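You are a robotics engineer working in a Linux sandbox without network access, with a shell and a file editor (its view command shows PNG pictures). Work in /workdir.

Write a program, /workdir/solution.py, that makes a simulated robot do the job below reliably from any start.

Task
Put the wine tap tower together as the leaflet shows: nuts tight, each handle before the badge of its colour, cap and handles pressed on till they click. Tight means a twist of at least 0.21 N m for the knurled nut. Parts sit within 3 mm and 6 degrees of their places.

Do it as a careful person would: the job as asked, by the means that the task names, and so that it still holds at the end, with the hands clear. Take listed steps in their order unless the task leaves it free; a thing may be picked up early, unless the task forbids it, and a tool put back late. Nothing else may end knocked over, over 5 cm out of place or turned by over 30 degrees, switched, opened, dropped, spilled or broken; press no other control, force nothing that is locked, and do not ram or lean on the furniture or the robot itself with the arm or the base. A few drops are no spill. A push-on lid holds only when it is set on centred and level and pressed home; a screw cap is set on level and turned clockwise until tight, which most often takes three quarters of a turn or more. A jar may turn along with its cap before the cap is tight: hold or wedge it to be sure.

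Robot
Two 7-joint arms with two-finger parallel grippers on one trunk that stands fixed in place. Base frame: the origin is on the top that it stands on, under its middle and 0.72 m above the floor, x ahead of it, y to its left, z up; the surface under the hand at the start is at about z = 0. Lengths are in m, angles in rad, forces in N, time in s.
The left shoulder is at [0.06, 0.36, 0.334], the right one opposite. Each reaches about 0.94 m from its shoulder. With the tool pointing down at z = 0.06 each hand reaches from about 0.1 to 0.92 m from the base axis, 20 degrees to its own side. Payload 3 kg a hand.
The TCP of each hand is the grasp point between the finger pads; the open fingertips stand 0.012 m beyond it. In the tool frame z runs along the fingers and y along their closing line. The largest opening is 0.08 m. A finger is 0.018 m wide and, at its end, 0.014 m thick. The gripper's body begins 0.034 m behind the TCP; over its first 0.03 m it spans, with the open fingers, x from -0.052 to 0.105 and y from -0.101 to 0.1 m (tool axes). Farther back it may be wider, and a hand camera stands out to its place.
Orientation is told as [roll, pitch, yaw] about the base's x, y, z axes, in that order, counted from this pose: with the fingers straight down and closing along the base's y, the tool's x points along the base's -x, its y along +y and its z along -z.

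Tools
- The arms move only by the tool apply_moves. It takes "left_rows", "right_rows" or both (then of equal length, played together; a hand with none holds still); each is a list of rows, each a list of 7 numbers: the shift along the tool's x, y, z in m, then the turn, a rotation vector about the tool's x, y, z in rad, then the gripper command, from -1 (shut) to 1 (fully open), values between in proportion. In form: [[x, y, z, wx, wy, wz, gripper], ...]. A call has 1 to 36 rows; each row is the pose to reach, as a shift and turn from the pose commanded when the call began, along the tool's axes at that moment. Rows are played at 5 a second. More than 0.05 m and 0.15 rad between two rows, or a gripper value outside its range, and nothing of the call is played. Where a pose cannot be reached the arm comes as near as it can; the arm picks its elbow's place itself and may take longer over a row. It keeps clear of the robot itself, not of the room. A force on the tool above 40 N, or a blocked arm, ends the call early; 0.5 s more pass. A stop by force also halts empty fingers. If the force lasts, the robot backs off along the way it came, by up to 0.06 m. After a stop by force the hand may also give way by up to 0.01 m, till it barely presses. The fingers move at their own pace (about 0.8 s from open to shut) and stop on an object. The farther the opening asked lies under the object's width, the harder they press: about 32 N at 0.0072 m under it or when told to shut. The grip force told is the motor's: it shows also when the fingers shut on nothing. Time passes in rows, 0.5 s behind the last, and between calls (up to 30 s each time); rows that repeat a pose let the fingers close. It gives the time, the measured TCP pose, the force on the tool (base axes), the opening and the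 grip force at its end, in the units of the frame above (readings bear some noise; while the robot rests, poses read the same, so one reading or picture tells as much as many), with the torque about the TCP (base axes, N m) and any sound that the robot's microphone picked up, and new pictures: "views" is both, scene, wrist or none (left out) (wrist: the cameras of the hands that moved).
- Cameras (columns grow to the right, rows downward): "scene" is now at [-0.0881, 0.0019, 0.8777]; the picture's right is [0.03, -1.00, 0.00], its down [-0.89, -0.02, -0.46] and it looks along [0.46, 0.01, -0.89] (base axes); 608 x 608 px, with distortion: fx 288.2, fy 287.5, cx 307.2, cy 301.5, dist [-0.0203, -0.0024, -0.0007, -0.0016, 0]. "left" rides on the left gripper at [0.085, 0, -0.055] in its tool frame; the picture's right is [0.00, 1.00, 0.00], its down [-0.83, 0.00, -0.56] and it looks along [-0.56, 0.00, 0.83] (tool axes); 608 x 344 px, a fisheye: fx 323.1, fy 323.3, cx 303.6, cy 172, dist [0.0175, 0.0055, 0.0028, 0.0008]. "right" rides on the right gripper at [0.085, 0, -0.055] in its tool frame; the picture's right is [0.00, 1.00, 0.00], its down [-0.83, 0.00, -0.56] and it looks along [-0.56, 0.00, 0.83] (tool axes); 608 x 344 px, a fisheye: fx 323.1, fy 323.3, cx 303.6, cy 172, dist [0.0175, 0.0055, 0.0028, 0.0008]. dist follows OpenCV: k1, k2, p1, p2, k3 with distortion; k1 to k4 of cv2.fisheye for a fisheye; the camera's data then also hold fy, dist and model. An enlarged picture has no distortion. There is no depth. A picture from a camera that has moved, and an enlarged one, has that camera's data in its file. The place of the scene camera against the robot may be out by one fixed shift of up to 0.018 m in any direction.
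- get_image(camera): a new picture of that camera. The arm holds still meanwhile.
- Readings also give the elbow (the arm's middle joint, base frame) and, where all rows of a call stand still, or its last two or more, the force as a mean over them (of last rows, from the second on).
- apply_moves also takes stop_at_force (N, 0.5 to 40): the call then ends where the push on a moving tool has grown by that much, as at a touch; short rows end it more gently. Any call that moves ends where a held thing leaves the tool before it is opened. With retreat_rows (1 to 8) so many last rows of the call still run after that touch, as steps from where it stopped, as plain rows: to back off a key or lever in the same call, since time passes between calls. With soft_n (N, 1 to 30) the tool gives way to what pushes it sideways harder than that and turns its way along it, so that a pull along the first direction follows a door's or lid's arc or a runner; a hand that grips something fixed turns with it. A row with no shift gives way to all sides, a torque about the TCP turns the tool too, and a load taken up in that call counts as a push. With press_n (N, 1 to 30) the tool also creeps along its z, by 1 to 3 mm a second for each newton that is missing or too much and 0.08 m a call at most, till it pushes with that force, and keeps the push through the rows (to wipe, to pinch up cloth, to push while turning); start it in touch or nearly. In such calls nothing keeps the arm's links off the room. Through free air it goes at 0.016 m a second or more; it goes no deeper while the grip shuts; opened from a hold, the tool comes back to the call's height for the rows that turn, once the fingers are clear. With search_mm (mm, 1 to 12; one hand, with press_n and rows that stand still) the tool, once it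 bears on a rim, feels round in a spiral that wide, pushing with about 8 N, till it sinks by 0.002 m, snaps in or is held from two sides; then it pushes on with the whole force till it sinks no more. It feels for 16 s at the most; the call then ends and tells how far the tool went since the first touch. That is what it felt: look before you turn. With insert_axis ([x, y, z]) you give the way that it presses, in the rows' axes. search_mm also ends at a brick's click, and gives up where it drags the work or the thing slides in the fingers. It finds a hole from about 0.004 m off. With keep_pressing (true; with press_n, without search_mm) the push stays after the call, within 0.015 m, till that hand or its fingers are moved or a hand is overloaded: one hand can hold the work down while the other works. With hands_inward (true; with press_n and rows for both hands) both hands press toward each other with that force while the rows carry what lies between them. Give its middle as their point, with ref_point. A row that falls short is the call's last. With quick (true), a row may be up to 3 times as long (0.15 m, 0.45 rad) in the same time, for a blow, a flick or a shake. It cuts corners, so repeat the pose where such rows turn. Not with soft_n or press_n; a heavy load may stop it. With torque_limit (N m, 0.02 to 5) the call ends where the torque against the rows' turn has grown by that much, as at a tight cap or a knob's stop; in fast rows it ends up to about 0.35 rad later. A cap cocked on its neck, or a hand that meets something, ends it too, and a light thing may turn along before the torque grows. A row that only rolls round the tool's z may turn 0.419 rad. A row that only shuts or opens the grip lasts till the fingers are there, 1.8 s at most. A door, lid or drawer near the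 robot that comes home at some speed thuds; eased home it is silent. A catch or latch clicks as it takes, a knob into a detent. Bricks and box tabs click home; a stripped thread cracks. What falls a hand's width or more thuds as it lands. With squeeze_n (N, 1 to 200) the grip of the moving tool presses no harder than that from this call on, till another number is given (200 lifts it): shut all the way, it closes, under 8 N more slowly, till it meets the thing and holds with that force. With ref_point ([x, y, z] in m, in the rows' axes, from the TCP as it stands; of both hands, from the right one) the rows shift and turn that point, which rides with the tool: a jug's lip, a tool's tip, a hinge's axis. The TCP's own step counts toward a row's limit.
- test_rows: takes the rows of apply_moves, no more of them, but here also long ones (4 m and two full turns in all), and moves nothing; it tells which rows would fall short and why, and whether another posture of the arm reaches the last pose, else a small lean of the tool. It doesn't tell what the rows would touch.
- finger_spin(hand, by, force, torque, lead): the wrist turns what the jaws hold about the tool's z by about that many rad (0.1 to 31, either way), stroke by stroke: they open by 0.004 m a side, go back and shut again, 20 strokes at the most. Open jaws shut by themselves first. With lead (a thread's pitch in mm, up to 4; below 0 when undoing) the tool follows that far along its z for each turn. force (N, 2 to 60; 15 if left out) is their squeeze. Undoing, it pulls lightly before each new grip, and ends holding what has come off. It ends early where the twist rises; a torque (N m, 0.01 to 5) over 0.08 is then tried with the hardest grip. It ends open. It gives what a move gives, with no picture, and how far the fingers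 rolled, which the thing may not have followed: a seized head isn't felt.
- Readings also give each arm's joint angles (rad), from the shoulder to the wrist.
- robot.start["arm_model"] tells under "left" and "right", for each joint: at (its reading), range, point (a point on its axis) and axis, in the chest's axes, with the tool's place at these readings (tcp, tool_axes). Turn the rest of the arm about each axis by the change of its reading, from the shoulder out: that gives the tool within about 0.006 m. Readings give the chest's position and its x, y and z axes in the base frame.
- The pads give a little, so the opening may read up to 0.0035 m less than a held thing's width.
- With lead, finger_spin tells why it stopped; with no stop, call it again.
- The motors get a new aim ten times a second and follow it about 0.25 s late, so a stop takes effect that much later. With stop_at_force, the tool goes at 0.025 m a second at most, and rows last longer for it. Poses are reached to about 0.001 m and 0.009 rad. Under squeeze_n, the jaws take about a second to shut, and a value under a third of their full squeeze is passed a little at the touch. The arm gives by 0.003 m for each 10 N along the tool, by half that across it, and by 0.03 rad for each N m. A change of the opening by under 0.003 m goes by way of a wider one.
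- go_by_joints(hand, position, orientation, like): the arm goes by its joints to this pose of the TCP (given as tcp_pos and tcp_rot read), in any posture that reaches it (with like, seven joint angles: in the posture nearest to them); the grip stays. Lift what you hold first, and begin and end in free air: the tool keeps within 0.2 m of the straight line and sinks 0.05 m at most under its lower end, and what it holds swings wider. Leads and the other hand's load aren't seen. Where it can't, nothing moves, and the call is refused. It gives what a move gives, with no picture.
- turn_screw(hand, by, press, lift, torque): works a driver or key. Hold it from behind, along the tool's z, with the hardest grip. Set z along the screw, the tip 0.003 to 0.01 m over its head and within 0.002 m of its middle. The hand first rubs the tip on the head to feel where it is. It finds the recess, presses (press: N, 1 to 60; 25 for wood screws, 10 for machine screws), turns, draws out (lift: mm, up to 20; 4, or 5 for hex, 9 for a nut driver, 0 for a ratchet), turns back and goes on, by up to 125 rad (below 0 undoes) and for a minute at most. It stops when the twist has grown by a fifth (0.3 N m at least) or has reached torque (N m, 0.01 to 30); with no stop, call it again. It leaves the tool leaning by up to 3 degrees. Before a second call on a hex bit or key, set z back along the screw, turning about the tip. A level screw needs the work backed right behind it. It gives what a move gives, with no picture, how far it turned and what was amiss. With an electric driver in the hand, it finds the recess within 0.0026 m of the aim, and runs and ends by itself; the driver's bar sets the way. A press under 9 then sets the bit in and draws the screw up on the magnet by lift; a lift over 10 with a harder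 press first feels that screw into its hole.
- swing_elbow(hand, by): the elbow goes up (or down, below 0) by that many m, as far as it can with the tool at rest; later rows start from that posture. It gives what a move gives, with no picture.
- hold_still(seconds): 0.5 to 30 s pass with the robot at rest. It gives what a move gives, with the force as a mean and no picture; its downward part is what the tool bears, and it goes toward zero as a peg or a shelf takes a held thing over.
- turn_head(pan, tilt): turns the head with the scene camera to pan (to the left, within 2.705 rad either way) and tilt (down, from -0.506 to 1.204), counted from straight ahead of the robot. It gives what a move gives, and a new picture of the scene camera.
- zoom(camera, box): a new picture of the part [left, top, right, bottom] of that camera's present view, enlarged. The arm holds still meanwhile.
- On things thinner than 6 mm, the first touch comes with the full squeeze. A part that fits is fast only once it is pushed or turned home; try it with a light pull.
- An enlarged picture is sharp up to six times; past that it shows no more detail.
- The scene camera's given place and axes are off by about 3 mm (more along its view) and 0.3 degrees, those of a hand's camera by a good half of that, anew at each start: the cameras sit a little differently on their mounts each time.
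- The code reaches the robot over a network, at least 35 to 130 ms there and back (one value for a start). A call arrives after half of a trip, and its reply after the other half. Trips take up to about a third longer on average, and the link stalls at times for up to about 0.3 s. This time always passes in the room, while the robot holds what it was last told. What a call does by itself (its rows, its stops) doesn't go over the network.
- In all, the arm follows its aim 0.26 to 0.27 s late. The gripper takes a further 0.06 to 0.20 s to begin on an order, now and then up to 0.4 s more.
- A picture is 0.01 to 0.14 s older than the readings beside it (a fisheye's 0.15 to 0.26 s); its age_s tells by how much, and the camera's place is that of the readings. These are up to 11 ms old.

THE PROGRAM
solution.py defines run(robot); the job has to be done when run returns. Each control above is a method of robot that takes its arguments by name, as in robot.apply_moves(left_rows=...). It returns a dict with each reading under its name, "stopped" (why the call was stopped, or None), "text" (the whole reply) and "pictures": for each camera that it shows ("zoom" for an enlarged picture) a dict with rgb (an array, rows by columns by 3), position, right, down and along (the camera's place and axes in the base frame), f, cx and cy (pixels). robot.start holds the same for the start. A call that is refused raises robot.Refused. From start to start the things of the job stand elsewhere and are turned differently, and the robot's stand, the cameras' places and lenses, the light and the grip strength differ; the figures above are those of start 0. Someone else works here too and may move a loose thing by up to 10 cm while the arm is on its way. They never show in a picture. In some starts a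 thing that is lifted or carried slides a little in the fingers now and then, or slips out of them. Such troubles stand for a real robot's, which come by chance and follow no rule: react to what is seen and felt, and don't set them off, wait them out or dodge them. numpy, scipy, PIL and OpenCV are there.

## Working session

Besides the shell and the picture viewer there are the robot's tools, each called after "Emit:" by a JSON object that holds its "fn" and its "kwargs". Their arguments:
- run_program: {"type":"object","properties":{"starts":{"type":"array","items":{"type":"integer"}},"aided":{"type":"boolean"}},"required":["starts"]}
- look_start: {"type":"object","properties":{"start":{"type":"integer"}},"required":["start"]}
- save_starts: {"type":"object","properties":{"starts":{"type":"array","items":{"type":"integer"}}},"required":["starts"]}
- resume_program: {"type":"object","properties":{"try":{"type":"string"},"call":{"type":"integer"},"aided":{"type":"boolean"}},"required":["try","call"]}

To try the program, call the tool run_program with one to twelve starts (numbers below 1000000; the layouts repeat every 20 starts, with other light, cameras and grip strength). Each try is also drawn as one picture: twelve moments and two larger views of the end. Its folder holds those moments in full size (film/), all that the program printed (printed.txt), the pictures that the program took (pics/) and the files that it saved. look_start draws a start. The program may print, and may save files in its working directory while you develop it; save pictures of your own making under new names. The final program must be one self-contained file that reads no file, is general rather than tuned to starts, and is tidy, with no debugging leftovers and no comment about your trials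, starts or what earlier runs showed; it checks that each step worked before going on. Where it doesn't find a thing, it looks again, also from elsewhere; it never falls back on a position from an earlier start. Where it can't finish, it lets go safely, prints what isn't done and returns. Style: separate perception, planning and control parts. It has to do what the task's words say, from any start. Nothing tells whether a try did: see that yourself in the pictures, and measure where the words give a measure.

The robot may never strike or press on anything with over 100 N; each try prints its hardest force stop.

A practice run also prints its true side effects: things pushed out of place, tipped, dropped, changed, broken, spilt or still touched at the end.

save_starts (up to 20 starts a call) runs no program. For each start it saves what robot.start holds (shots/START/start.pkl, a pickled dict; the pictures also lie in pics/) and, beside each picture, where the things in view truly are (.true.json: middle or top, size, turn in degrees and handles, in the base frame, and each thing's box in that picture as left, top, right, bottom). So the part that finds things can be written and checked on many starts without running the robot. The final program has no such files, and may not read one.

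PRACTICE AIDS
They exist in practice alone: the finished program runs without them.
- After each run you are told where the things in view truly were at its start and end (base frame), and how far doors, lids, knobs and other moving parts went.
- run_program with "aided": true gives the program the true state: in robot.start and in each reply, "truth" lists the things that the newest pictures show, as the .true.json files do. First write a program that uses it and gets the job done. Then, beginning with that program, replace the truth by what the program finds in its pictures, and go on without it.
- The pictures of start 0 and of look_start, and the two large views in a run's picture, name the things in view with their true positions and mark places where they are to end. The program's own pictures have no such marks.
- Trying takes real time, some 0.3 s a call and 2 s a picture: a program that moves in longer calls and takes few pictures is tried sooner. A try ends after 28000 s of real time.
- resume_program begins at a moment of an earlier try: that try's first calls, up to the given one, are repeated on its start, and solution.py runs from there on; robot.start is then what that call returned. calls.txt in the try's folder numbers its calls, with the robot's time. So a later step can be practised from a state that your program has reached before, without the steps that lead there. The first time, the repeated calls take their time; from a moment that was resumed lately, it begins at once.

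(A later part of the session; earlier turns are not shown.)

```bash
cd /workdir; wc -l src/*; cat src/f_job.py
```

```text
   342 src/a_models.py
   299 src/b_vision.py
   267 src/c_find.py
   697 src/d_plan.py
   165 src/e_ctrl.py
   549 src/f_job.py
  2319 total
# ======================================================================================
# The job
# ======================================================================================

class Job:
    ATTEMPTS = 14
    WIDE = 0.17         # the radius of a picture that takes in a whole tray
    TIGHT = 0.32        # N m, half as much again as is asked

    def __init__(self, robot):
        self.link = Link(robot)
        self.arms = {name: Arm(self.link, name) for name in ("left", "right")}
        self.cameras = Cameras(self.link, self.arms)
        self.world = World({hand: arm.reach for hand, arm in self.arms.items()}, np.array(robot.start["pictures"]["scene"]["position"]))
        self.tower, self.active = None, None
        self.levers = {}        # by the number of the tap
        self.pictures = []      # of the table as it was last known
        self.hints = []         # places where something may have changed since
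        self.mirages = []       # parts that were not there when the hand came
        self.failures = []      # grasps that did not work
        self.stubborn = []      # parts as they lay when a hand did not get hold of them

    # ---------------------------------------------------------------- getting about

    def reach_any(self, arm, stances):
        """Brings the arm into the first of these stances to which it finds a way. Returns whether there was one."""
        router = Router(arm.reach, max(arm.opening, arm.width), self.world.obstacles(arm.name), arm.load)
        for stance in stances:
            while len(router.barred) < 12 and (route := router.route(arm.stance, stance)):
                barred = arm.travel(route)
                if barred is None:
                    return True
                router.barred.append(barred)
        return False

    def reach(self, arm, *poses):
        """Brings the hand to the first pose, in a stance that suits the others as well."""
        return self.reach_any(arm, arm.reach.stances(poses, self.world.obstacles(arm.name))[:6:2])

    def go(self, arm, *poses):
        if not self.reach(arm, *poses):
            raise Trouble(f"there is no free way for the {arm.name} hand")

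    def rest(self, arm):
        if np.abs(arm.pose - arm.reach.rest.pose).max() > 0.02:
            self.go(arm, arm.reach.rest.pose)

    def rest_both(self):
        for arm in self.arms.values():
            self.rest(arm)

    def use(self, hand):
        """That hand's arm, with the other one out of its way."""
        for arm in self.arms.values():
            if arm.name != hand:
                self.rest(arm)
        self.active = self.arms[hand]
        return self.active

    def nearest_hand(self, place):
        return min(self.arms, key=lambda hand: level_gap(self.arms[hand].reach.shoulder, place))

    def look(self, arm, target, radius, known=()):
        arm.hold(2)
        return self.cameras.view(arm.name, target, radius, known)

    def look_at(self, arm, body, margin):
        """A close picture of a part."""
        shape = body.kind.shape
        stems = [lever for lever in self.levers.values() if body.kind in (WASHER, NUT) and level_gap(lever.foot, body.foot) < 0.01]
        return self.look(arm, body.at((body.sunk + shape.height) / 2), margin + math.hypot(shape.radius, 0.4 * shape.height), stems)

    # ---------------------------------------------------------------- getting to know the room

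    def find_tower(self):
        for pan in (0.0, 0.5, -0.5):
            self.cameras.turn_head(pan, 1.1)
            for ahead, aside in ((0.4, 0.0), (0.4, 0.2), (0.4, -0.2), (0.6, 0.0)):
                tower = find_tower(self.cameras.view("scene", turn(pan * UP) @ [ahead, aside, TAP_HEIGHT], 0.27))
                if tower:
                    return tower
        raise Trouble("the tower is not to be seen")

    def calibrate_on(self, tap):
        """Looks at a tap from several sides with the nearer hand. Corrects that hand's camera, and returns the tap."""
        arm = self.use(self.nearest_hand(tap.foot))
        side = math.copysign(1, arm.reach.shoulder[1])
        self.go(arm, np.array([*(tap.foot + 0.14 * UP), 0.0, 0.45]))
        views = [self.look(arm, tap.foot, 0.045)]
        rims = sweep(views[0], tap, 0.6)
        if not rims:
            raise Trouble(f"the {arm.name} hand's camera does not find the tap")
        tap = rims[0]
        for yaw, pitch, height in ((0.0, 0.6, 0.075), (0.0, 0.1, 0.06), (0.8, 0.0, 0.075), (-1.2, 0.25, 0.08), (-2.5, 0.0, 0.075)):
            if self.reach(arm, np.array([*(tap.foot + height * UP), yaw * side, pitch])):
                views.append(self.look(arm, tap.foot, 0.02))
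        self.cameras.errors[arm.name], tap = calibrate(views, tap, [0.002] * 3 + [0.003] * 3, [0.02, 0.02, FIXED])
        return tap

    def measure_rim(self, rim):
        arm = self.use(self.nearest_hand(rim.foot))
        for height, yaw in ((0.09, 0.0), (0.13, 0.5)):
            self.go(arm, np.array([*(rim.foot + height * UP), yaw, 0.4]))
            view = self.look(arm, rim.foot, rim.kind.shape.radius + 0.015)
            start = best_shift(rim, [view], grid(span(0.008, 0.0005), span(0.008, 0.0005), [0]), 0.0005)
            fit = refine(start, [view], [0.002, 0.002, FIXED, FIXED, FIXED, FIXED])
            if fit.score > 0.6:
                return fit
        raise Trouble(f"a {rim.kind.name} is not where the others say")

    def measure_tower(self):
        self.rest_both()
        rough = self.find_tower()
        self.world.set_tower(rough)
        room = self.cameras.view("scene", rough.column.foot * [1, 1, 0], 0.75)
        self.world.set_leaflet(*find_leaflet(room))
        first, last = self.calibrate_on(rough.taps[0]), self.calibrate_on(rough.taps[-1])
        taps = [replace(first, foot=foot) for foot in np.linspace(first.foot, last.foot, 4)]
        tower = replace(rough, taps=taps)
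        middle = (first.foot + last.foot) / 2 + tower.axes @ [COLUMN_SETBACK, 0, COLUMN_HEIGHT - TAP_HEIGHT]
        tower.column = replace(rough.column, foot=middle)
        self.world.set_tower(tower)
        tower.taps[1:3] = [self.measure_rim(tap) for tap in taps[1:3]]
        tower.column = self.measure_rim(tower.column)
        self.world.set_tower(tower)
        self.tower = tower
        self.cameras.shift_head(rough, tower)
        room.correct(self.cameras.errors["scene"])
        self.world.set_leaflet(*find_leaflet(room))

    def round_tower(self, backs, lefts):
        """Places on the table, told from the tower's foot."""
        return self.tower.column.foot * [1, 1, 0] + grid(backs, lefts, [0]) @ self.tower.axes.T

    def look_twice(self, spot, radius):
        """Two pictures of a spot from different places, if the nearer hand can get them."""
        arm = self.use(self.nearest_hand(spot))
        spot, views = spot * [1, 1, 0] + 0.02 * UP, []
        for pose in vantages(spot, self.world.obstacles(), self.cameras.lenses[arm.name][1]):
            if (not views or np.linalg.norm(pose[:3] - arm.position) > 0.09) and self.reach(arm, pose):
                arm.set_fingers(0.08)
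                views.append(self.look(arm, spot, radius))
                views[-1].screen_off(self.world.screens())
            if len(views) == 2:
                return views
        return None

    def doubts(self, part):
        """How often a part was not to be seen at that place when the hand came."""
        return sum(same_thing(part, other) for other in self.mirages)

    def setbacks(self, part):
        """How often a hand has not got hold of a part at that place."""
        return sum(level_gap(part.middle, other.middle) < 0.008 for other in self.stubborn)

    def survey(self, circles, kinds=KINDS, traces=None):
        """Looks at the parts within these circles. Kinds of which some are missing are also looked for on their sides."""
        def covered(part, views):
            return part.middle[2] < 0.12 and all(view.shows(view.pixel(part.middle), 1.3 * part.kind.shape.radius * view.scale(part.middle))
                                                 for view in views)

        def unchanged(part):
            return part.kind not in kinds or traces is not None and traces.query(part.middle[:2])[0] > part.kind.leeway

        def note(found, views):
            self.world.note([part for part in found if covered(part, views) and self.doubts(part) < (4 if part.score > SURE else 2)])

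        pairs = [views for circle in circles if (views := self.look_twice(*circle))]
        lost = self.world.missing()
        self.world.loose = [part for part in self.world.loose if unchanged(part) or not any(covered(part, views) for views in pairs)]
        for views in pairs:
            note(find_parts(views, [kind for kind in kinds if self.world.spare(kind)], self.world.floor), views)
        lost = [kind for kind in kinds if self.pictures and kind in lost + self.world.missing()]
        for views in pairs:
            note(find_parts(views, lost, self.world.floor, True, traces), views)

    def take_stock(self):
        """Finds the parts on their trays: roughly with the head's camera, then with those of the hands."""
        self.rest_both()
        sightings = [body.middle for body in apart([body for spot in self.round_tower([-0.1], [0.34, -0.34, 0.0])
                                                    for body in candidates(self.cameras.view("scene", spot, 0.2), KINDS, False, 0.72)])]
        spots = []
        while sightings:
            group = [place for place in sightings if level_gap(place, sightings[0]) < 0.25]
            spots.append((np.min(group, axis=0) + np.max(group, axis=0)) / 2)
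            sightings = [place for place in sightings[1:] if level_gap(place, spots[-1]) > 0.125]
        self.survey([(spot, self.WIDE) for spot in spots])
        if self.world.missing():
            self.survey([(spot + [0.04, 0, 0], self.WIDE) for spot in spots])
        self.world.add_holders(self.tower)

    def picture_table(self):
        self.rest_both()
        self.pictures = [self.cameras.view("scene", spot, 0.4) for spot in self.round_tower([-0.1], [0.25, -0.35])]

    def review(self):
        """Finds out what has become of the parts since the table was last pictured."""
        before, hints, self.hints = self.pictures, self.hints, []
        self.picture_table()
        points = np.concatenate([*map(changes, before, self.pictures), *(hint + grid(span(0.02, 0.005), span(0.02, 0.005), [0]) for hint in hints)])
        points = points[(np.abs(points[:, 1]) < BENCH_SIDE + 0.02) & (points[:, 0] < BENCH_BACK + 0.02) & (points[:, 0] > 0)] * [1, 1, 0]
        if len(points):
            self.survey(patches(points)[:6], traces=cKDTree(points[:, :2]))
        if hints and self.world.missing():
            self.survey([(hints[-1], self.WIDE)], self.world.missing())

    def search(self, kind, spots):
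        """Goes on looking all over the table for a part of this kind, until one is known."""
        while not self.world.parts(kind):
            if not spots:
                raise Hopeless(f"no {kind.name} is to be found")
            self.survey([(spots.pop(0), self.WIDE)], self.world.missing())

    # ---------------------------------------------------------------- moving one part

    def confirm(self, arm, part):
        """The part as the hand sees it from just above, provided that the plan for it still holds."""
        seen = find_again(part, self.look_at(arm, part, 0.012), self.world.floor)
        self.world.loose.remove(part)
        if seen is None:
            self.mirages.append(part)
            if part.score > SURE and self.doubts(part) > 1:
                return part
            self.hints.append(part.middle)
            raise Trouble(f"the {part.kind.name} is no longer where it was")
        if np.linalg.norm((seen.middle - part.middle) * [1, 1, 0.6]) > 0.003 or seen.axis @ part.axis < 0.96:
            self.world.loose.append(seen.facing(UP))
            raise Trouble(f"the {part.kind.name} lies otherwise than it seemed to")
        return seen

    def close_on(self, arm, grasp):
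        """Goes round the part from just above it, shuts the fingers and lifts it."""
        pose, name = grasp.pose.copy(), grasp.part.kind.name
        if arm.feel([pose], step=0.004):
            if arm.position[2] > pose[2] + 0.0025:
                raise Trouble(f"the fingers met something on their way round the {name}")
            pose[2] = arm.position[2] + 0.001
        arm.settle(pose)
        load = to_hand(grasp.part.facing(-arm.axes[:, 2]), arm.position, arm.axes)
        arm.set_fingers(Arm.SHUT, squeeze_n=200)
        if arm.width < Arm.EMPTY + 0.001 or grasp.skew < 0.2 and abs(arm.width - grasp.width) > 0.0035:
            raise Trouble(f"the fingers did not close on the {name}")
        axis = unit(load.axis * [1, 0, 1]) if grasp.skew < 0.75 else load.axis
        arm.load = replace(load, foot=load.at(grasp.station) * [1, 0, 1] - grasp.station * axis, axis=axis)
        if arm.feel([grasp.above], step=0.005, force=15):
            raise Trouble(f"the {name} is stuck")

    def pick(self, plan):
        """Takes up a part. Returns the arm that holds it, and the opening at which its fingers are clear of it."""
        arm = self.use(plan.hand)
        self.failures.append(plan)
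        arm.set_fingers(plan.opening)
        self.go(arm, plan.above, plan.pose)
        if not arm.can_reach(plan.pose):
            raise Trouble(f"the {arm.name} arm cannot come down to the {plan.part.kind.name}")
        grasp = plan.adapted(self.confirm(arm, plan.part))
        self.hints.append(grasp.part.middle)
        if abs(grasp.opening - plan.opening) > 0.001:
            arm.set_fingers(grasp.opening)
        opening = arm.opening
        arm.settle(grasp.above)
        try:
            self.close_on(arm, grasp)
        except Trouble:
            self.stubborn.append(grasp.part)
            self.let_go(arm, opening, grasp.above)
            raise
        self.hints.pop()
        return arm, opening

    def bring(self, arm, opening, goal):
        """Carries the load to just over a seat or a siding."""
        if not self.reach_any(arm, goal_stances(arm.load, opening, goal, arm.reach, self.world.obstacles(arm.name), arm.pose[3])[:5]):
            raise Trouble(f"there is no way to bring the {arm.load.kind.name} over its place")

    def check_load(self, arm, bias):
        """Sees how the part sits in the fingers now. Returns how far that moves its foot."""
        view = self.look_at(arm, arm.carried, 0.014)
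        seen = find_in_hand(arm.carried, view, arm.position, arm.axes, bias)
        moved = np.linalg.norm(seen.foot - arm.carried.foot)
        if seen.score < (0.25 if moved < 0.002 else 0.4):
            raise Trouble(f"the {seen.kind.name} sits badly in the fingers")
        arm.load = to_hand(seen, arm.position, arm.axes)
        return moved

    def insert(self, arm, opening, seat, bias):
        """Lowers the load into the seat. Returns whether it got home; if not, it is drawn out again."""
        for _ in range(3):
            self.bring(arm, opening, seat)
            if self.check_load(arm, bias) < 0.004:
                break
        waiting, close, entered, home = seat.way_in(arm.load, arm.pose[3])
        beyond = shifted(home, -0.005 * UP)
        self.link.sounds.clear()
        arm.settle(waiting)
        if not arm.feel([close], step=0.005):
            arm.settle(close)
            arm.feel([entered, beyond], step=0.0025)

        def short():
            return arm.position[2] - home[2] > (0.005 if seat.kind.clicks else 0.002) and not self.clicked()

        for reach in (3, 5):
            if short():
                before = arm.position[2]
                arm.press(4, search_mm=reach)
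                if before - arm.position[2] > 0.0015 and short():
                    arm.feel([beyond], step=0.0025)
            if not seat.kind.clicks and seat.catches(arm.carried):
                return True
        if seat.kind.clicks and (not short() or seat.catches(arm.carried)) and self.click_home(arm):
            return True
        arm.feel([shifted(arm.pose, (waiting[2] - arm.position[2]) * UP)], step=0.005, force=15)
        return False

    def clicked(self):
        return any("snap" in sound or "click" in sound for sound in self.link.sounds)

    def click_home(self, arm):
        for force in (12, 20, 28):
            arm.press(force)
            if self.clicked():
                return True
        return False

    def let_go(self, arm, opening, clear=None):
        """Opens the fingers, and takes the hand to a pose that is clear of the part, or else straight up."""
        arm.load = None
        arm.set_fingers(opening)
        arm.move(shifted(arm.pose, 0.05 * UP) if clear is None else clear)

    def set_down(self, arm, opening):
        """Lowers the load until it or the hand rests on something, and lets go."""
        arm.feel([shifted(arm.pose, -(arm.carried.lowest + 0.004) * UP)], step=0.004)
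        self.hints.append(arm.carried.middle)
        self.let_go(arm, opening)

    def set_aside(self, arm, opening):
        self.bring(arm, opening, Siding(self.world.free_places(arm.position)))
        self.set_down(arm, opening)

    def draw_out(self, drag):
        """Sets a fingertip on a part and draws it along what it rests on."""
        arm = self.use(drag.hand)
        self.failures.append(drag)
        self.stubborn.append(drag.part)
        arm.set_fingers(drag.opening)
        self.go(arm, *drag.way)
        arm.settle(drag.above)
        self.world.loose.remove(drag.part)
        self.hints += [drag.part.middle, drag.part.middle + drag.end[:3] - drag.pose[:3]]
        if arm.feel([shifted(drag.pose, -0.005 * UP)], step=0.002):
            arm.wipe(drag.end, 4)
        arm.feel([np.array([*arm.position[:2], *drag.above[2:]])], force=10)

    def make_way(self, parts):
        """Moves one of these parts, which no hand can use as they lie, or else what is in its way, to a free place."""
        for part in sorted(parts, key=self.setbacks):
            move = clearing_move(part, self.world, self.arms, self.failures, self.setbacks(part) // 2)
            if move is not None:
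                print(f"  the {move.part.kind.name} is moved to a free place first")
                if isinstance(move, Drag):
                    self.draw_out(move)
                else:
                    self.set_aside(*self.pick(move))
                    self.failures.pop()
                return
        if all(part.score > SURE and self.doubts(part) > 1 for part in parts):
            raise Hopeless(f"no hand can get at the {parts[0].kind.name}")
        self.mirages += parts
        self.stubborn += parts
        self.hints += [part.middle for part in parts]
        self.world.loose = [part for part in self.world.loose if part not in parts]

    def deliver(self, seat):
        """Takes a part to the seat, or does what has to come first. Returns whether a part was let go or lost at the seat."""
        parts = list(filter(seat.holds, self.world.parts(seat.kind))) or self.world.parts(seat.kind)
        grasp = choose_grasp([part for part in parts if self.setbacks(part) % 5 < 3], seat, self.world, self.arms, self.failures)
        try:
            if grasp is None:
                self.make_way(parts)
                return False
            arm, opening = self.pick(grasp)
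            try:
                if not any(self.insert(arm, opening, seat, bias) for bias in (0.3, 0.12, 0.0)):
                    raise Trouble(f"the {seat.kind.name} does not go home")
            except Trouble as trouble:
                print(f"  {trouble}")
                self.set_aside(arm, opening)
                return False
        except Dropped as drop:
            print(f"  {drop}")
            self.active.set_fingers(drop.part.kind.grip_width + drop.part.kind.play)
            self.link.call("hold_still", seconds=3)
            return level_gap(drop.part.middle, seat.foot) < 0.03
        self.failures.pop()
        self.let_go(arm, opening)
        return True

    def inspect(self, body):
        """The part at or over that place on the tower, looked for from several sides; None if it is not there."""
        arm, seen = self.active, None
        for yaw in (None, 0.0, 0.9, -0.9):
            if yaw is not None and not self.reach(arm, np.array([*(body.tip + 0.06 * UP), yaw, 0.25])):
                continue
            view = self.look_at(arm, body, 0.018)
            fit = find_mounted(body, view)
            if fit.score > SEEN + 0.05 * (body.kind is WASHER) and view.coloured(fit) > 0.2:
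                if in_place(fit, body):
                    return fit
                seen = fit if fit.foot[2] > body.foot[2] else seen
        return seen

    def mount(self, seat):
        """Brings a part to its seat, trying again after mishaps. Returns it as it then sits."""
        spots = list(self.round_tower([0.15, -0.08, -0.3], [0.0, -0.25, 0.25, -0.48, 0.48]))
        self.mirages.clear()
        self.picture_table()
        for attempt in range(self.ATTEMPTS):
            try:
                if attempt:
                    self.review()
                self.search(seat.kind, spots)
                self.link.sounds.clear()
                seen = self.inspect(seat.body) if self.deliver(seat) else None
                if seen is not None and in_place(seen, seat.body) and (self.clicked() or not seat.kind.clicks):
                    self.world.mounted.append(seen)
                    return seen
                self.world.loose += [seen] * (seen is not None)
            except Trouble as trouble:
                print(f"  {trouble}")
                if self.active.load is not None:
                    raise
        raise Hopeless(f"the {seat.kind.name} could not be put on")

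    # ---------------------------------------------------------------- screwing

    def screw_down(self, arm, nut, down):
        """Turns a nut in strokes with a light grip, then with the full one. Returns whether it withstood the twist twice running."""
        opening = NUT.grip_width + NUT.play
        first, stroke = stroke_range(down.tip, opening + 0.002, arm.reach, self.world.obstacles(without=nut))

        def grip(height, force):
            arm.set_fingers(opening)
            back = wrapped(first - arm.pose[3] - stroke / 2) + stroke / 2
            if back > 0.1:
                arm.roll(-back, 0.4)
            arm.settle(np.array([*nut.foot[:2], height, first, 0.0]), 0.0007)
            arm.set_fingers(Arm.SHUT, squeeze_n=force)
            if abs(arm.width - NUT.grip_width) > 0.003:
                raise Trouble("the nut is not between the fingers")

        self.go(arm, *(np.array([*(nut.tip + rise * UP), yaw, 0.0]) for rise, yaw in ((0.04, first), (0, first), (0, first - stroke))))
        turned, proofs = 0.0, 0
        try:
            while turned < 40 and proofs < 2:
                height = max(nut.tip[2] - THREAD_LEAD * turned / (2 * math.pi), down.tip[2])
                if not proofs:
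                    grip(height, 10)
                    angle, stiff = arm.roll(stroke, 0.2, torque_limit=0.11)
                    turned += angle
                    if not stiff and turned < 23:
                        continue
                grip(height, 200)
                angle, stiff = arm.roll(0.6, 0.02, torque_limit=self.TIGHT + float(np.clip(arm.reading("wrist_torque")[2], 0, 0.08)))
                turned += angle
                proofs = proofs + 1 if stiff else 0
        finally:
            self.let_go(arm, opening)
        return proofs == 2

    def tighten(self, nut):
        down = nut.moved(-THREAD_LENGTH * UP)
        for _ in range(3):
            try:
                tight = self.screw_down(self.active, nut, down)
            except Trouble as trouble:
                print(f"  {trouble}")
                tight = False
            seen = self.inspect(down)
            if seen is not None:
                nut.foot = np.array([*down.foot[:2], seen.foot[2]])
                if tight and in_place(seen, down):
                    return
        raise Trouble("the nut does not screw down tight")

    # ---------------------------------------------------------------- the leaflet's steps

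    def on_tap(self, kind, number):
        rim = self.tower.taps[number].foot
        if kind is LEVER:
            return Seat(kind, rim + kind.seat * UP, rim, -kind.seat - 0.001)
        return Seat(kind, rim + kind.seat * UP, self.levers[number].tip)

    def fit_cap(self):
        rim = self.tower.column.foot
        self.mount(Seat(CAP, rim + CAP.seat * UP, rim, CAP.sunk))

    def fit_lever(self, number):
        self.levers[number] = self.mount(self.on_tap(LEVER, number))

    def fit_washer(self, number):
        self.mount(self.on_tap(WASHER, number))

    def fit_nut(self, number):
        seat = self.on_tap(NUT, number)
        nut = self.mount(seat)
        nut.foot, nut.axis = seat.foot, UP
        self.tighten(nut)

    def fit_handle(self, number):
        self.mount(self.on_tap(HANDLES[self.tower.colours[number]], number))

    def steps(self):
        """The name of each step, and what does it."""
        yield "the cap", self.fit_cap
        parts = (("lever", self.fit_lever), ("washer", self.fit_washer), ("nut", self.fit_nut))
        for fits, numbers in ((parts, (0,)), (parts, (1, 2, 3)), ((("handle", self.fit_handle),), (0, 1, 2, 3))):
            for name, fit in fits:
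                for number in numbers:
                    yield f"the {name} of tap {number + 1}", partial(fit, number)

    def withdraw(self, arm):
        """Lowers what the hand may still hold until it rests on something, lets go and takes the hand away."""
        try:
            if arm.load is not None:
                self.set_down(arm, arm.width + arm.load.kind.play)
            self.rest(arm)
        except (Trouble, Dropped) as trouble:
            print(f"  {trouble}")

    def run(self):
        to_do = dict(self.steps())
        try:
            self.measure_tower()
            self.take_stock()
            for name in list(to_do):
                to_do[name]()
                del to_do[name]
                print(f"done: {name}")
        except (Trouble, Hopeless) as trouble:
            print(f"stopped: {trouble}")
            print(f"not done: {', '.join(to_do)}")
        for arm in self.arms.values():
            self.withdraw(arm)


def run(robot):
    Job(robot).run()
```

```bash
cd /workdir; sed -n 1,370p src/d_plan.py
```

```text
# ======================================================================================
# Planning
# ======================================================================================

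def tube(start, end, radius, spacing=0.006):
    length = np.linalg.norm(end - start)
    profile = np.array([(0, 0), (radius, 0), (radius, length), (0, length)])
    return start + skin(profile, spacing) @ frame_along(unit(end - start)).T


def ball(middle, radius):
    angles = np.linspace(0, math.pi, 9)
    return middle + skin(radius * np.stack([np.sin(angles), -np.cos(angles)], axis=1), 0.02)


def block(origin, axes, low, high, spacing=0.006):
    lines = [np.linspace(a, b, math.ceil((b - a) / spacing) + 1) for a, b in zip(low, high)]
    return origin + grid(*lines) @ axes.T


def fence(origin, axes, low, high, height):
    """The upper edge of a rim round a rectangle."""
    points = block(np.zeros(3), np.eye(3), (*low, height), (*high, height), 0.004)
    return origin + points[(np.isclose(points[:, :2], low) | np.isclose(points[:, :2], high)).any(axis=1)] @ axes.T


SNUG, AMPLE = 0.0008, 0.04              # the least room that will do, and the most that is measured
BENCH_SIDE, BENCH_BACK = 0.605, 0.72    # the arms keep within these, as a wall may stand beside the bench and a ledge behind it


class World:
    """What is known of the room: the points of all fixed things, the loose parts and the mounted ones."""

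    GIVE = 0.003        # flat supports count as this much lower, since the fingertips must come close to them

    def __init__(self, reaches, head):
        self.room = [tube(reach.shoulder * [1, 1, 0], reach.shoulder, 0.085, 0.015) for reach in reaches.values()]
        self.room += [tube(np.zeros(3), head + 0.08 * UP, 0.06, 0.02), tube(np.zeros(3), 0.18 * UP, 0.092, 0.015),
                      grid([BENCH_BACK], span(BENCH_SIDE, 0.012), np.linspace(0, 0.16, 14))]
        self.shoulders = {hand: ball(reach.shoulder, 0.125) for hand, reach in reaches.items()}
        self.resting = {hand: reach.skin_at_rest() for hand, reach in reaches.items()}
        self.tower, self.leaflet, self.holders, self.loose, self.mounted = [], [], [], [], []
        self.flats = []     # the drip tray's grid, then the plates of the holders
        self.berths = []    # the places where a holder takes in the foot of a part

    def set_tower(self, tower):
        axes, self.tower = tower.axes, []
        back, left = axes[:, 0], axes[:, 1]
        for tap in tower.taps:
            rim = tap.foot
            self.tower += [tube(rim - 0.015 * UP, rim, 0.011, 0.004), tube(rim - 0.05 * UP, rim - 0.012 * UP, 0.015),
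                           tube(rim - 0.027 * UP, rim - 0.027 * UP + 0.07 * back, 0.016),
                           block(rim, axes, (-0.041, -0.008, -0.078), (-0.024, 0.008, -0.035)),
                           block(rim, axes, (-0.030, -0.008, -0.050), (-0.010, 0.008, -0.028)),
                           block(rim, axes, (0.052, -0.037, -0.012), (0.060, 0.037, 0.025))]
        top = tower.column.foot
        base, bar = top * [1, 1, 0], top - 0.054 * UP
        drip_tray = (-0.220, -0.180), (-0.062, 0.180)
        self.tower += [tube(base, top, 0.038, 0.008), tube(bar - 0.176 * left, bar + 0.176 * left, 0.034, 0.008),
                       tube(base, base + (0.005 - self.GIVE) * UP, 0.056, 0.008), fence(base, axes, *drip_tray, 0.018 - self.GIVE / 2)]
        self.flats = [block(base + (0.0125 - self.GIVE) * UP, axes, *((*corner, 0) for corner in drip_tray), 0.008)]

    def set_leaflet(self, foot, axes):
        """The sheet, and the space under it, where its stand is."""
        sheet = block(foot, axes, (-0.002, -LEAFLET_WIDTH / 2, 0), (-0.002, LEAFLET_WIDTH / 2, LEAFLET_LENGTH), 0.01)
        self.leaflet = [sheet, np.linspace(sheet[::7], sheet[::7] * [1, 1, 0], 8).reshape(-1, 3)]

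    def add_holders(self, tower):
        """The trays, which are where the parts stand in them."""
        standing = [part for part in self.loose if part.tilt < 0.1]
        self.berths = [part.foot for part in standing]
        levers = [part.foot * [1, 1, 0] for part in standing if part.kind is LEVER]
        handles = [part.foot * [1, 1, 0] for part in standing if part.kind.shape is HANDLE_SHAPE]
        plate = TRAY_HEIGHT - self.GIVE
        axes = row_axes(levers, tower.axes)
        for spot in levers:
            peg = spot - 0.080 * axes[:, 0]
            inward = spot + 0.008 * unit(np.mean(levers, axis=0) - spot + 1e-9)
            self.flats.append(block(spot, axes, (-0.104, -0.026, plate), (0.024, 0.026, plate)))
            self.holders += [block(inward, axes, (-0.015, -0.026, 0.016), (0.015, 0.026, 0.022), 0.005),
                             tube(peg + TRAY_HEIGHT * UP, peg + (0.016 - self.GIVE / 2) * UP, 0.0078, 0.003),
                             tube(peg + 0.016 * UP, peg + 0.024 * UP, 0.004, 0.003)]
        axes = row_axes(handles, tower.axes)
        for spot in handles:
            self.flats.append(block(spot, axes, (-0.104, -0.026, plate), (0.124, 0.026, plate)))
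            self.holders.append(tube(spot + TRAY_HEIGHT * UP, spot + 0.020 * UP, 0.004, 0.003))
        ring = skin(np.array([(0.035, 0.0), (0.041, 0.0), (0.041, 0.009), (0.035, 0.009)]), 0.005)
        self.holders += [part.foot + ring for part in standing if part.kind is CAP]

    def obstacles(self, hand=None, without=None):
        """All points but those of one body; if they are for a hand, also its own shoulder and the other arm at rest."""
        bodies = [body.skin for body in self.loose + self.mounted if body is not without]
        arms = [self.shoulders[name] if name == hand else self.resting[name] for name in self.resting if hand]
        return cKDTree(np.concatenate(self.room + self.tower + self.leaflet + self.flats + self.holders + bodies + arms))

    def floor(self, place):
        """The height of the table at a place, or of the tray that is all round it there."""
        points = np.concatenate(self.flats)
        near = points[np.abs(points[:, :2] - place[:2]).max(axis=1) < 0.012]
        return near[0, 2] + self.GIVE if len(near) and np.ptp(near[:, :2], axis=0).min() > 0.014 else 0.0

    def screens(self):
        """The points of all that may hide something on the table."""
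        points = np.concatenate(self.tower + self.leaflet[:1] + [body.skin for body in self.mounted])
        return points[points[:, 2] > 0.03]

    def parts(self, kind):
        return [part for part in self.loose if part.kind is kind]

    def spare(self, kind):
        """How many parts of this kind have to be loose."""
        return kind.count - sum(part.kind is kind for part in self.mounted)

    def missing(self):
        return [kind for kind in KINDS if len(self.parts(kind)) < self.spare(kind)]

    def note(self, parts):
        """Takes in sightings. Of each kind only so many are believed as there can be."""
        for part in parts if self.berths else ():
            part.sunk *= any(level_gap(part.foot, berth) < 0.006 for berth in self.berths)
        self.loose = apart(self.loose + parts)
        self.loose = [part for kind in KINDS for part in self.parts(kind)[:self.spare(kind)]]

    def free_places(self, near):
        """Other, bare places on the table, the best first: not far off, and with nothing tall about."""
        points = self.obstacles().data
        places = grid(np.arange(0.12, BENCH_BACK - 0.1, 0.02), span(BENCH_SIDE - 0.15, 0.02), [0])
        bare, roomy = (cKDTree(points[(points[:, 2] > height) & (points[:, 2] < 0.25)] * [1, 1, 0]).query(places)[0] for height in (0, 0.04))
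        costs = np.linalg.norm(places - near * [1, 1, 0], axis=1) - 8 * np.minimum(roomy, 0.16) - 4 * np.minimum(bare, 0.08)
        chosen = []
        for place in places[[index for index in np.argsort(costs) if bare[index] > 0.055]]:
            if level_gap(place, near) > 0.05 and all(level_gap(place, other) > 0.12 for other in chosen):
                chosen.append(place)
        return chosen[:4]


def row_axes(spots, usual):
    """Back, left and up of a row of holders."""
    if len(spots) < 2:
        return usual
    left = np.linalg.svd(np.array(spots) - np.mean(spots, axis=0))[2][0]
    left = left * np.sign(left @ usual[:, 1])
    return np.stack([cross(left, UP), left, UP], axis=1)


def to_hand(body, position, axes):
    return replace(body, foot=(body.foot - position) @ axes, axis=body.axis @ axes, sunk=0.0)


def from_hand(load, position, axes):
    return replace(load, foot=position + axes @ load.foot, axis=axes @ load.axis)


def upright_pitch(load):
    """The pitch of the hand at which its load stands upright."""
    return math.atan2(load.axis[0], -load.axis[2])


def between(start, end, step, angle=0.13):
    """Poses from start (left out) to end, no farther apart than that."""
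    change = offset(end, start)
    count = max(1, math.ceil(np.linalg.norm(change[:3]) / step), math.ceil(np.linalg.norm(change[3:]) / angle))
    return list(np.linspace(start, start + change, count + 1)[1:])


YAWS = span(3.0, 0.2)
CORNERS = grid([0, 1], [0, 1], [0, 1])[:, None]


def point_room(local, opening, load):
    """The least distance of the hand and its load from points that are told in the tool's axes."""
    low, high = hand_blocks(opening)
    x, y, z = local.T
    x, y, z = local = local[(np.abs(y) < 0.146) & (np.abs(x - 0.02) < 0.13) & (np.abs(z + 0.035) < 0.155)].T
    squares = sum(np.maximum(np.maximum(a[:, None] - along, along - b[:, None]), 0) ** 2 for a, along, b in zip(low.T, (x, np.abs(y), z), high.T))
    gap = math.sqrt(squares.min(initial=AMPLE ** 2))
    if load is None:
        return gap
    heights = (local.T - load.middle) @ load.axis
    radii = np.linalg.norm(local.T - load.middle - heights[:, None] * load.axis, axis=1)
    return np.hypot(np.maximum(np.abs(heights) - load.kind.shape.height / 2, 0), np.maximum(radii - load.kind.shape.radius, 0)).min(initial=gap)


def hand_room(position, axes, opening, obstacles, load=None):
    """The least distance of the hand and its load from the obstacles, the table and the sides of the bench."""
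    if point_room((obstacles.data[::13] - position) @ axes, opening, None) == 0:     # most clashes show in a sample
        return 0.0
    low, high = hand_blocks(opening)
    corners = low + CORNERS * (high - low)
    corners = position + np.concatenate([corners, corners * [1, -1, 1]]) @ axes.T
    return min(point_room(obstacles.data @ axes - position @ axes, opening, load),
               corners[..., 2].min() + World.GIVE, BENCH_SIDE - np.abs(corners[..., 1]).max())


def room_at(poses, opening, obstacles, load=None):
    return min(hand_room(pose[:3], tool_axes(pose), opening, obstacles, load) for pose in poses)


@dataclass(eq=False)
class Stance:
    """A pose of the hand with the joint angles in which the arm takes it, and how ill they suit the arm."""
    pose: np.ndarray
    joints: np.ndarray
    strain: float = 0.0


class Reach:
    """The build of one arm. Each joint turns the axis of the joint before it into that of the joint after it."""

    UPPER_ARM, FOREARM, ELBOW, WRIST, HAND = 0.316, 0.384, 0.0825, 0.088, 0.207
    # How far the wrist is swung round the hand's axis, from the side that faces the shoulder, and whether it is bent the usual way.
    BENDS, SWINGS = grid([1, -1], span(1.2, 0.075)).T[..., None]
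    RADII = np.array([0.062, 0.062, 0.063, 0.06, 0.05, 0.047, 0.06, 0.056, 0.054, 0.05, 0.05])

    def __init__(self, model, chest):
        self.shoulder = np.array(model["point"][1]) + chest
        self.limits = np.array(model["range"])
        self.mirror = math.copysign(1, model["axis"][0][2])
        self.senses = np.where(np.arange(7) % 2, 1, self.mirror)
        self.rest = self.unswung(np.array([*(self.shoulder + [0.42, 0, 0.46]), 0.0, -0.7]))

    def postures(self, pose):
        """The joint angles for a pose, one row for each swing; not numbers where there are none."""
        _, across, along = tool_axes(pose).T
        end = pose[:3] - self.HAND * along
        wrist = swung(unit(cross(along, self.shoulder - end)), along, self.SWINGS)
        aside = cross(wrist, along)
        back = self.shoulder - end - self.WRIST * aside
        stretch, back = np.sqrt(dot(back, back)), unit(back)

        def splay(bone, other):
            """The angle between a bone and the line from shoulder to wrist."""
            cosine = (stretch ** 2 + bone ** 2 - other ** 2) / (2 * stretch * math.hypot(bone, self.ELBOW))
            return np.arccos(cosine) + math.atan2(self.ELBOW, bone)

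        with np.errstate(invalid="ignore"):
            up, out = -dot(back, along), dot(back, aside)
            bend = np.arctan2(out, up) - self.BENDS * np.arccos(np.cos(splay(self.FOREARM, self.UPPER_ARM)) / np.hypot(up, out))
            forearm = swung(along, wrist, -bend)
            elbow = unit(cross(forearm, back))
            upper_arm = swung(-back, elbow, -splay(self.UPPER_ARM, self.FOREARM))
        shoulder = unit(cross(UP, upper_arm) + 1e-6 * elbow)
        shoulder *= np.sign(dot(shoulder, elbow))
        axes = np.stack(np.broadcast_arrays([0, 1, 0], UP, shoulder, upper_arm, elbow, forearm, wrist, along, across), axis=1)
        before, own, after = axes[:, :-2], axes[:, 1:-1], axes[:, 2:]
        angles = np.arctan2(dot(cross(before, after), own), dot(before, after))[..., 0] * self.senses
        middle = self.limits.mean(axis=1)
        return middle + wrapped(angles - middle)

    def unswung(self, pose):
        return Stance(pose, self.postures(pose)[len(self.SWINGS) // 4])

    def build(self, joints):
        """For each row of joint angles: the tool's place, its axes, and the middles of balls that cover the arm."""
        axes = [np.array([0.0, 1.0, 0.0]), UP]
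        for angle in (joints * self.senses).T:
            axes.append(swung(axes[-2], axes[-1], angle[:, None]))
        upper_arm, elbow_axis, forearm, wrist_axis, along, across = axes[3:]
        elbow = self.shoulder + self.UPPER_ARM * upper_arm + self.ELBOW * cross(elbow_axis, upper_arm)
        wrist = elbow + self.FOREARM * forearm - self.ELBOW * cross(elbow_axis, forearm)
        end = wrist - self.WRIST * cross(wrist_axis, along)
        bulge = self.mirror * wrist_axis
        balls = [elbow + 0.055 * elbow_axis, elbow - 0.055 * elbow_axis, wrist - 0.30 * forearm, wrist - 0.22 * forearm,
                 wrist - 0.16 * forearm + 0.06 * bulge, wrist - 0.08 * forearm + 0.08 * bulge, wrist + 0.07 * bulge, wrist,
                 end, end - 0.04 * along, end + 0.06 * along]
        return end + self.HAND * along, np.stack([cross(across, along), across, along], axis=-1), np.stack(balls, axis=1)

    def bulge(self, start, end):
        """How far the tool strays from the straight line when all joints turn evenly."""
        places = self.build(np.linspace(start, end, 12))[0]
        return np.linalg.norm(places - np.linspace(places[0], places[-1], 12), axis=1).max()

    def skin_at_rest(self):
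        """Points all over shoulder, arm and hand, with some margin."""
        position, axes, balls = (each[0] for each in self.build(self.rest.joints[None]))
        return np.concatenate([tube(self.shoulder - [0, 0.135, 0], self.shoulder + [0, 0.135, 0], 0.065, 0.015),
                               tube(self.shoulder, balls[:2].mean(axis=0), 0.08, 0.02), *map(ball, balls, self.RADII + 0.02),
                               block(position, axes, (-0.07, -0.12, -0.15), (0.125, 0.12, 0.025), 0.025)])

    def arm_room(self, balls, obstacles):
        gaps = np.minimum(balls[..., 2], BENCH_SIDE - np.abs(balls[..., 1]))
        gaps = np.minimum(gaps, obstacles.query(balls, distance_upper_bound=AMPLE + self.RADII.max())[0])
        return np.minimum((gaps - self.RADII).min(axis=1), AMPLE)

    def slack(self, joints):
        return np.minimum(joints - self.limits[:, 0], self.limits[:, 1] - joints).min(axis=-1)

    def stances(self, poses, obstacles):
        """The stances for the first pose from which the arm can go on to the others, the easiest first."""
        postures = np.array([self.postures(pose) for pose in poses])
        slack = self.slack(postures).min(axis=0)
        twists = (self.BENDS * np.abs(self.SWINGS) + 1.5 * (1 - self.BENDS))[:, 0]
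        twists, postures, slack = twists[slack > 0.04], postures[:, slack > 0.04], slack[slack > 0.04]
        if not len(twists):
            return []
        room = np.min([self.arm_room(self.build(joints)[2], obstacles) for joints in postures], axis=0)
        strains = 0.4 * twists + 0.15 * np.abs(postures[0, :, 2]) + 3 * np.maximum(0.16 - slack, 0) + 25 * np.maximum(0.025 - room, 0)
        return [Stance(poses[0], postures[0, index], strains[index]) for index in np.argsort(strains) if room[index] > 0.005]

    def stance_like(self, pose, other):
        """The stance for a pose that differs least from the other one, or None."""
        postures = self.postures(pose)
        postures = postures[self.slack(postures) > 0.04]
        return Stance(pose, postures[np.linalg.norm(postures - other.joints, axis=1).argmin()]) if len(postures) else None


class Router:
    """Finds a way aside, up, across and down, on each leg of which all joints turn evenly."""

    LEAST_HEIGHT = 0.17     # of the hand on its way across: over any part that stands on the table
    ASIDE = [np.zeros(5)] + [np.array([*(distance * heading), 0, pitch]) for distance, pitch in ((0, 0.3), (0.035, 0), (0.07, 0), (0.07, 0.3), (0.12, 0))
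                             for heading in headings(8 if distance else 1, math.pi / 2)]

    def __init__(self, reach, opening, obstacles, load=None):
        self.reach, self.opening, self.obstacles, self.load = reach, opening, obstacles, load
        self.known, self.ends = {}, []
        self.barred = []    # stances that the arm did not get to

    def rooms(self, joints):
        """The tool's place and the room round arm, hand and load, for each row of joint angles in turn."""
        for angles, position, axes, balls in zip(joints, *self.reach.build(joints)):
            key = angles.round(4).tobytes()
                self.known[key] = min(self.reach.arm_room(balls[None], self.obstacles)[0],
                                      hand_room(position, axes, self.opening, self.obstacles, self.load))
            yield position, self.known[key]

    def free(self, start, end, margin):
        """Whether a leg keeps that margin; near the ends of the way it need only be no worse off than they are."""
        if any(np.abs(end.joints - stance.joints).max() < 0.12 for stance in self.barred):
            return False
        count = math.ceil(max(np.linalg.norm(end.pose[:3] - start.pose[:3]) / 0.012, np.abs(end.joints - start.joints).max() / 0.06))
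        floor = min(start.pose[2], end.pose[2]) - 0.035
        for position, room in self.rooms(np.linspace(start.joints, end.joints, count + 1)[1:]):
            near_ends = min(there - 0.0015 + 0.15 * np.linalg.norm(position - place) for place, there in self.ends)
            if position[2] < floor or room < min(margin, max(near_ends, 1e-4 if self.ends[0][1] > 0.001 else near_ends)):
                return False
        return True

    def climb(self, end, height, margin):
        if end.pose[2] >= height:
            return [end]
        for shift in self.ASIDE:
            way = [end]
            for pose in [end.pose + shift] * bool(shift.any()) + [shifted(end.pose + shift, (height - end.pose[2]) * UP)]:
                way.append(self.reach.stance_like(pose, way[-1]))
                if way[-1] is None or not self.free(*way[-2:], margin):
                    break
            else:
                return way
        return None

    def over(self, start, goal):
        for margin in (0.02, 0.012, 0.006):
            for height in np.arange(np.clip(min(start.pose[2], goal.pose[2]), self.LEAST_HEIGHT, 0.45), 0.5, 0.04):
                up = self.climb(start, height, margin)
                down = up and self.climb(goal, height, margin)
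                if down and self.free(up[-1], down[-1], margin):
                    return up[1:] + down[::-1]
        return None

    def wriggle(self, end):
        """Stances that lead from a tight place to one with open air above it, found step by step; or None."""
        steps = np.concatenate([np.diag([0.012, 0.006, 0.008, 0.08, 0.07]) * sign for sign in (1, -1)])
        steps[:, :3] = steps[:, :3] @ turn(end.pose[3] * UP).T
        queue, tried = [(0.0, 0, [end])], {(end.pose + 1e-6).round(4).tobytes()}
        while queue and len(tried) < 1500:
            way = heapq.heappop(queue)[2]
            above = self.reach.stance_like(shifted(way[-1].pose, max(0.02, 0.33 - way[-1].pose[2]) * UP), way[-1])
            if above and self.free(way[-1], above, 0.006):
```

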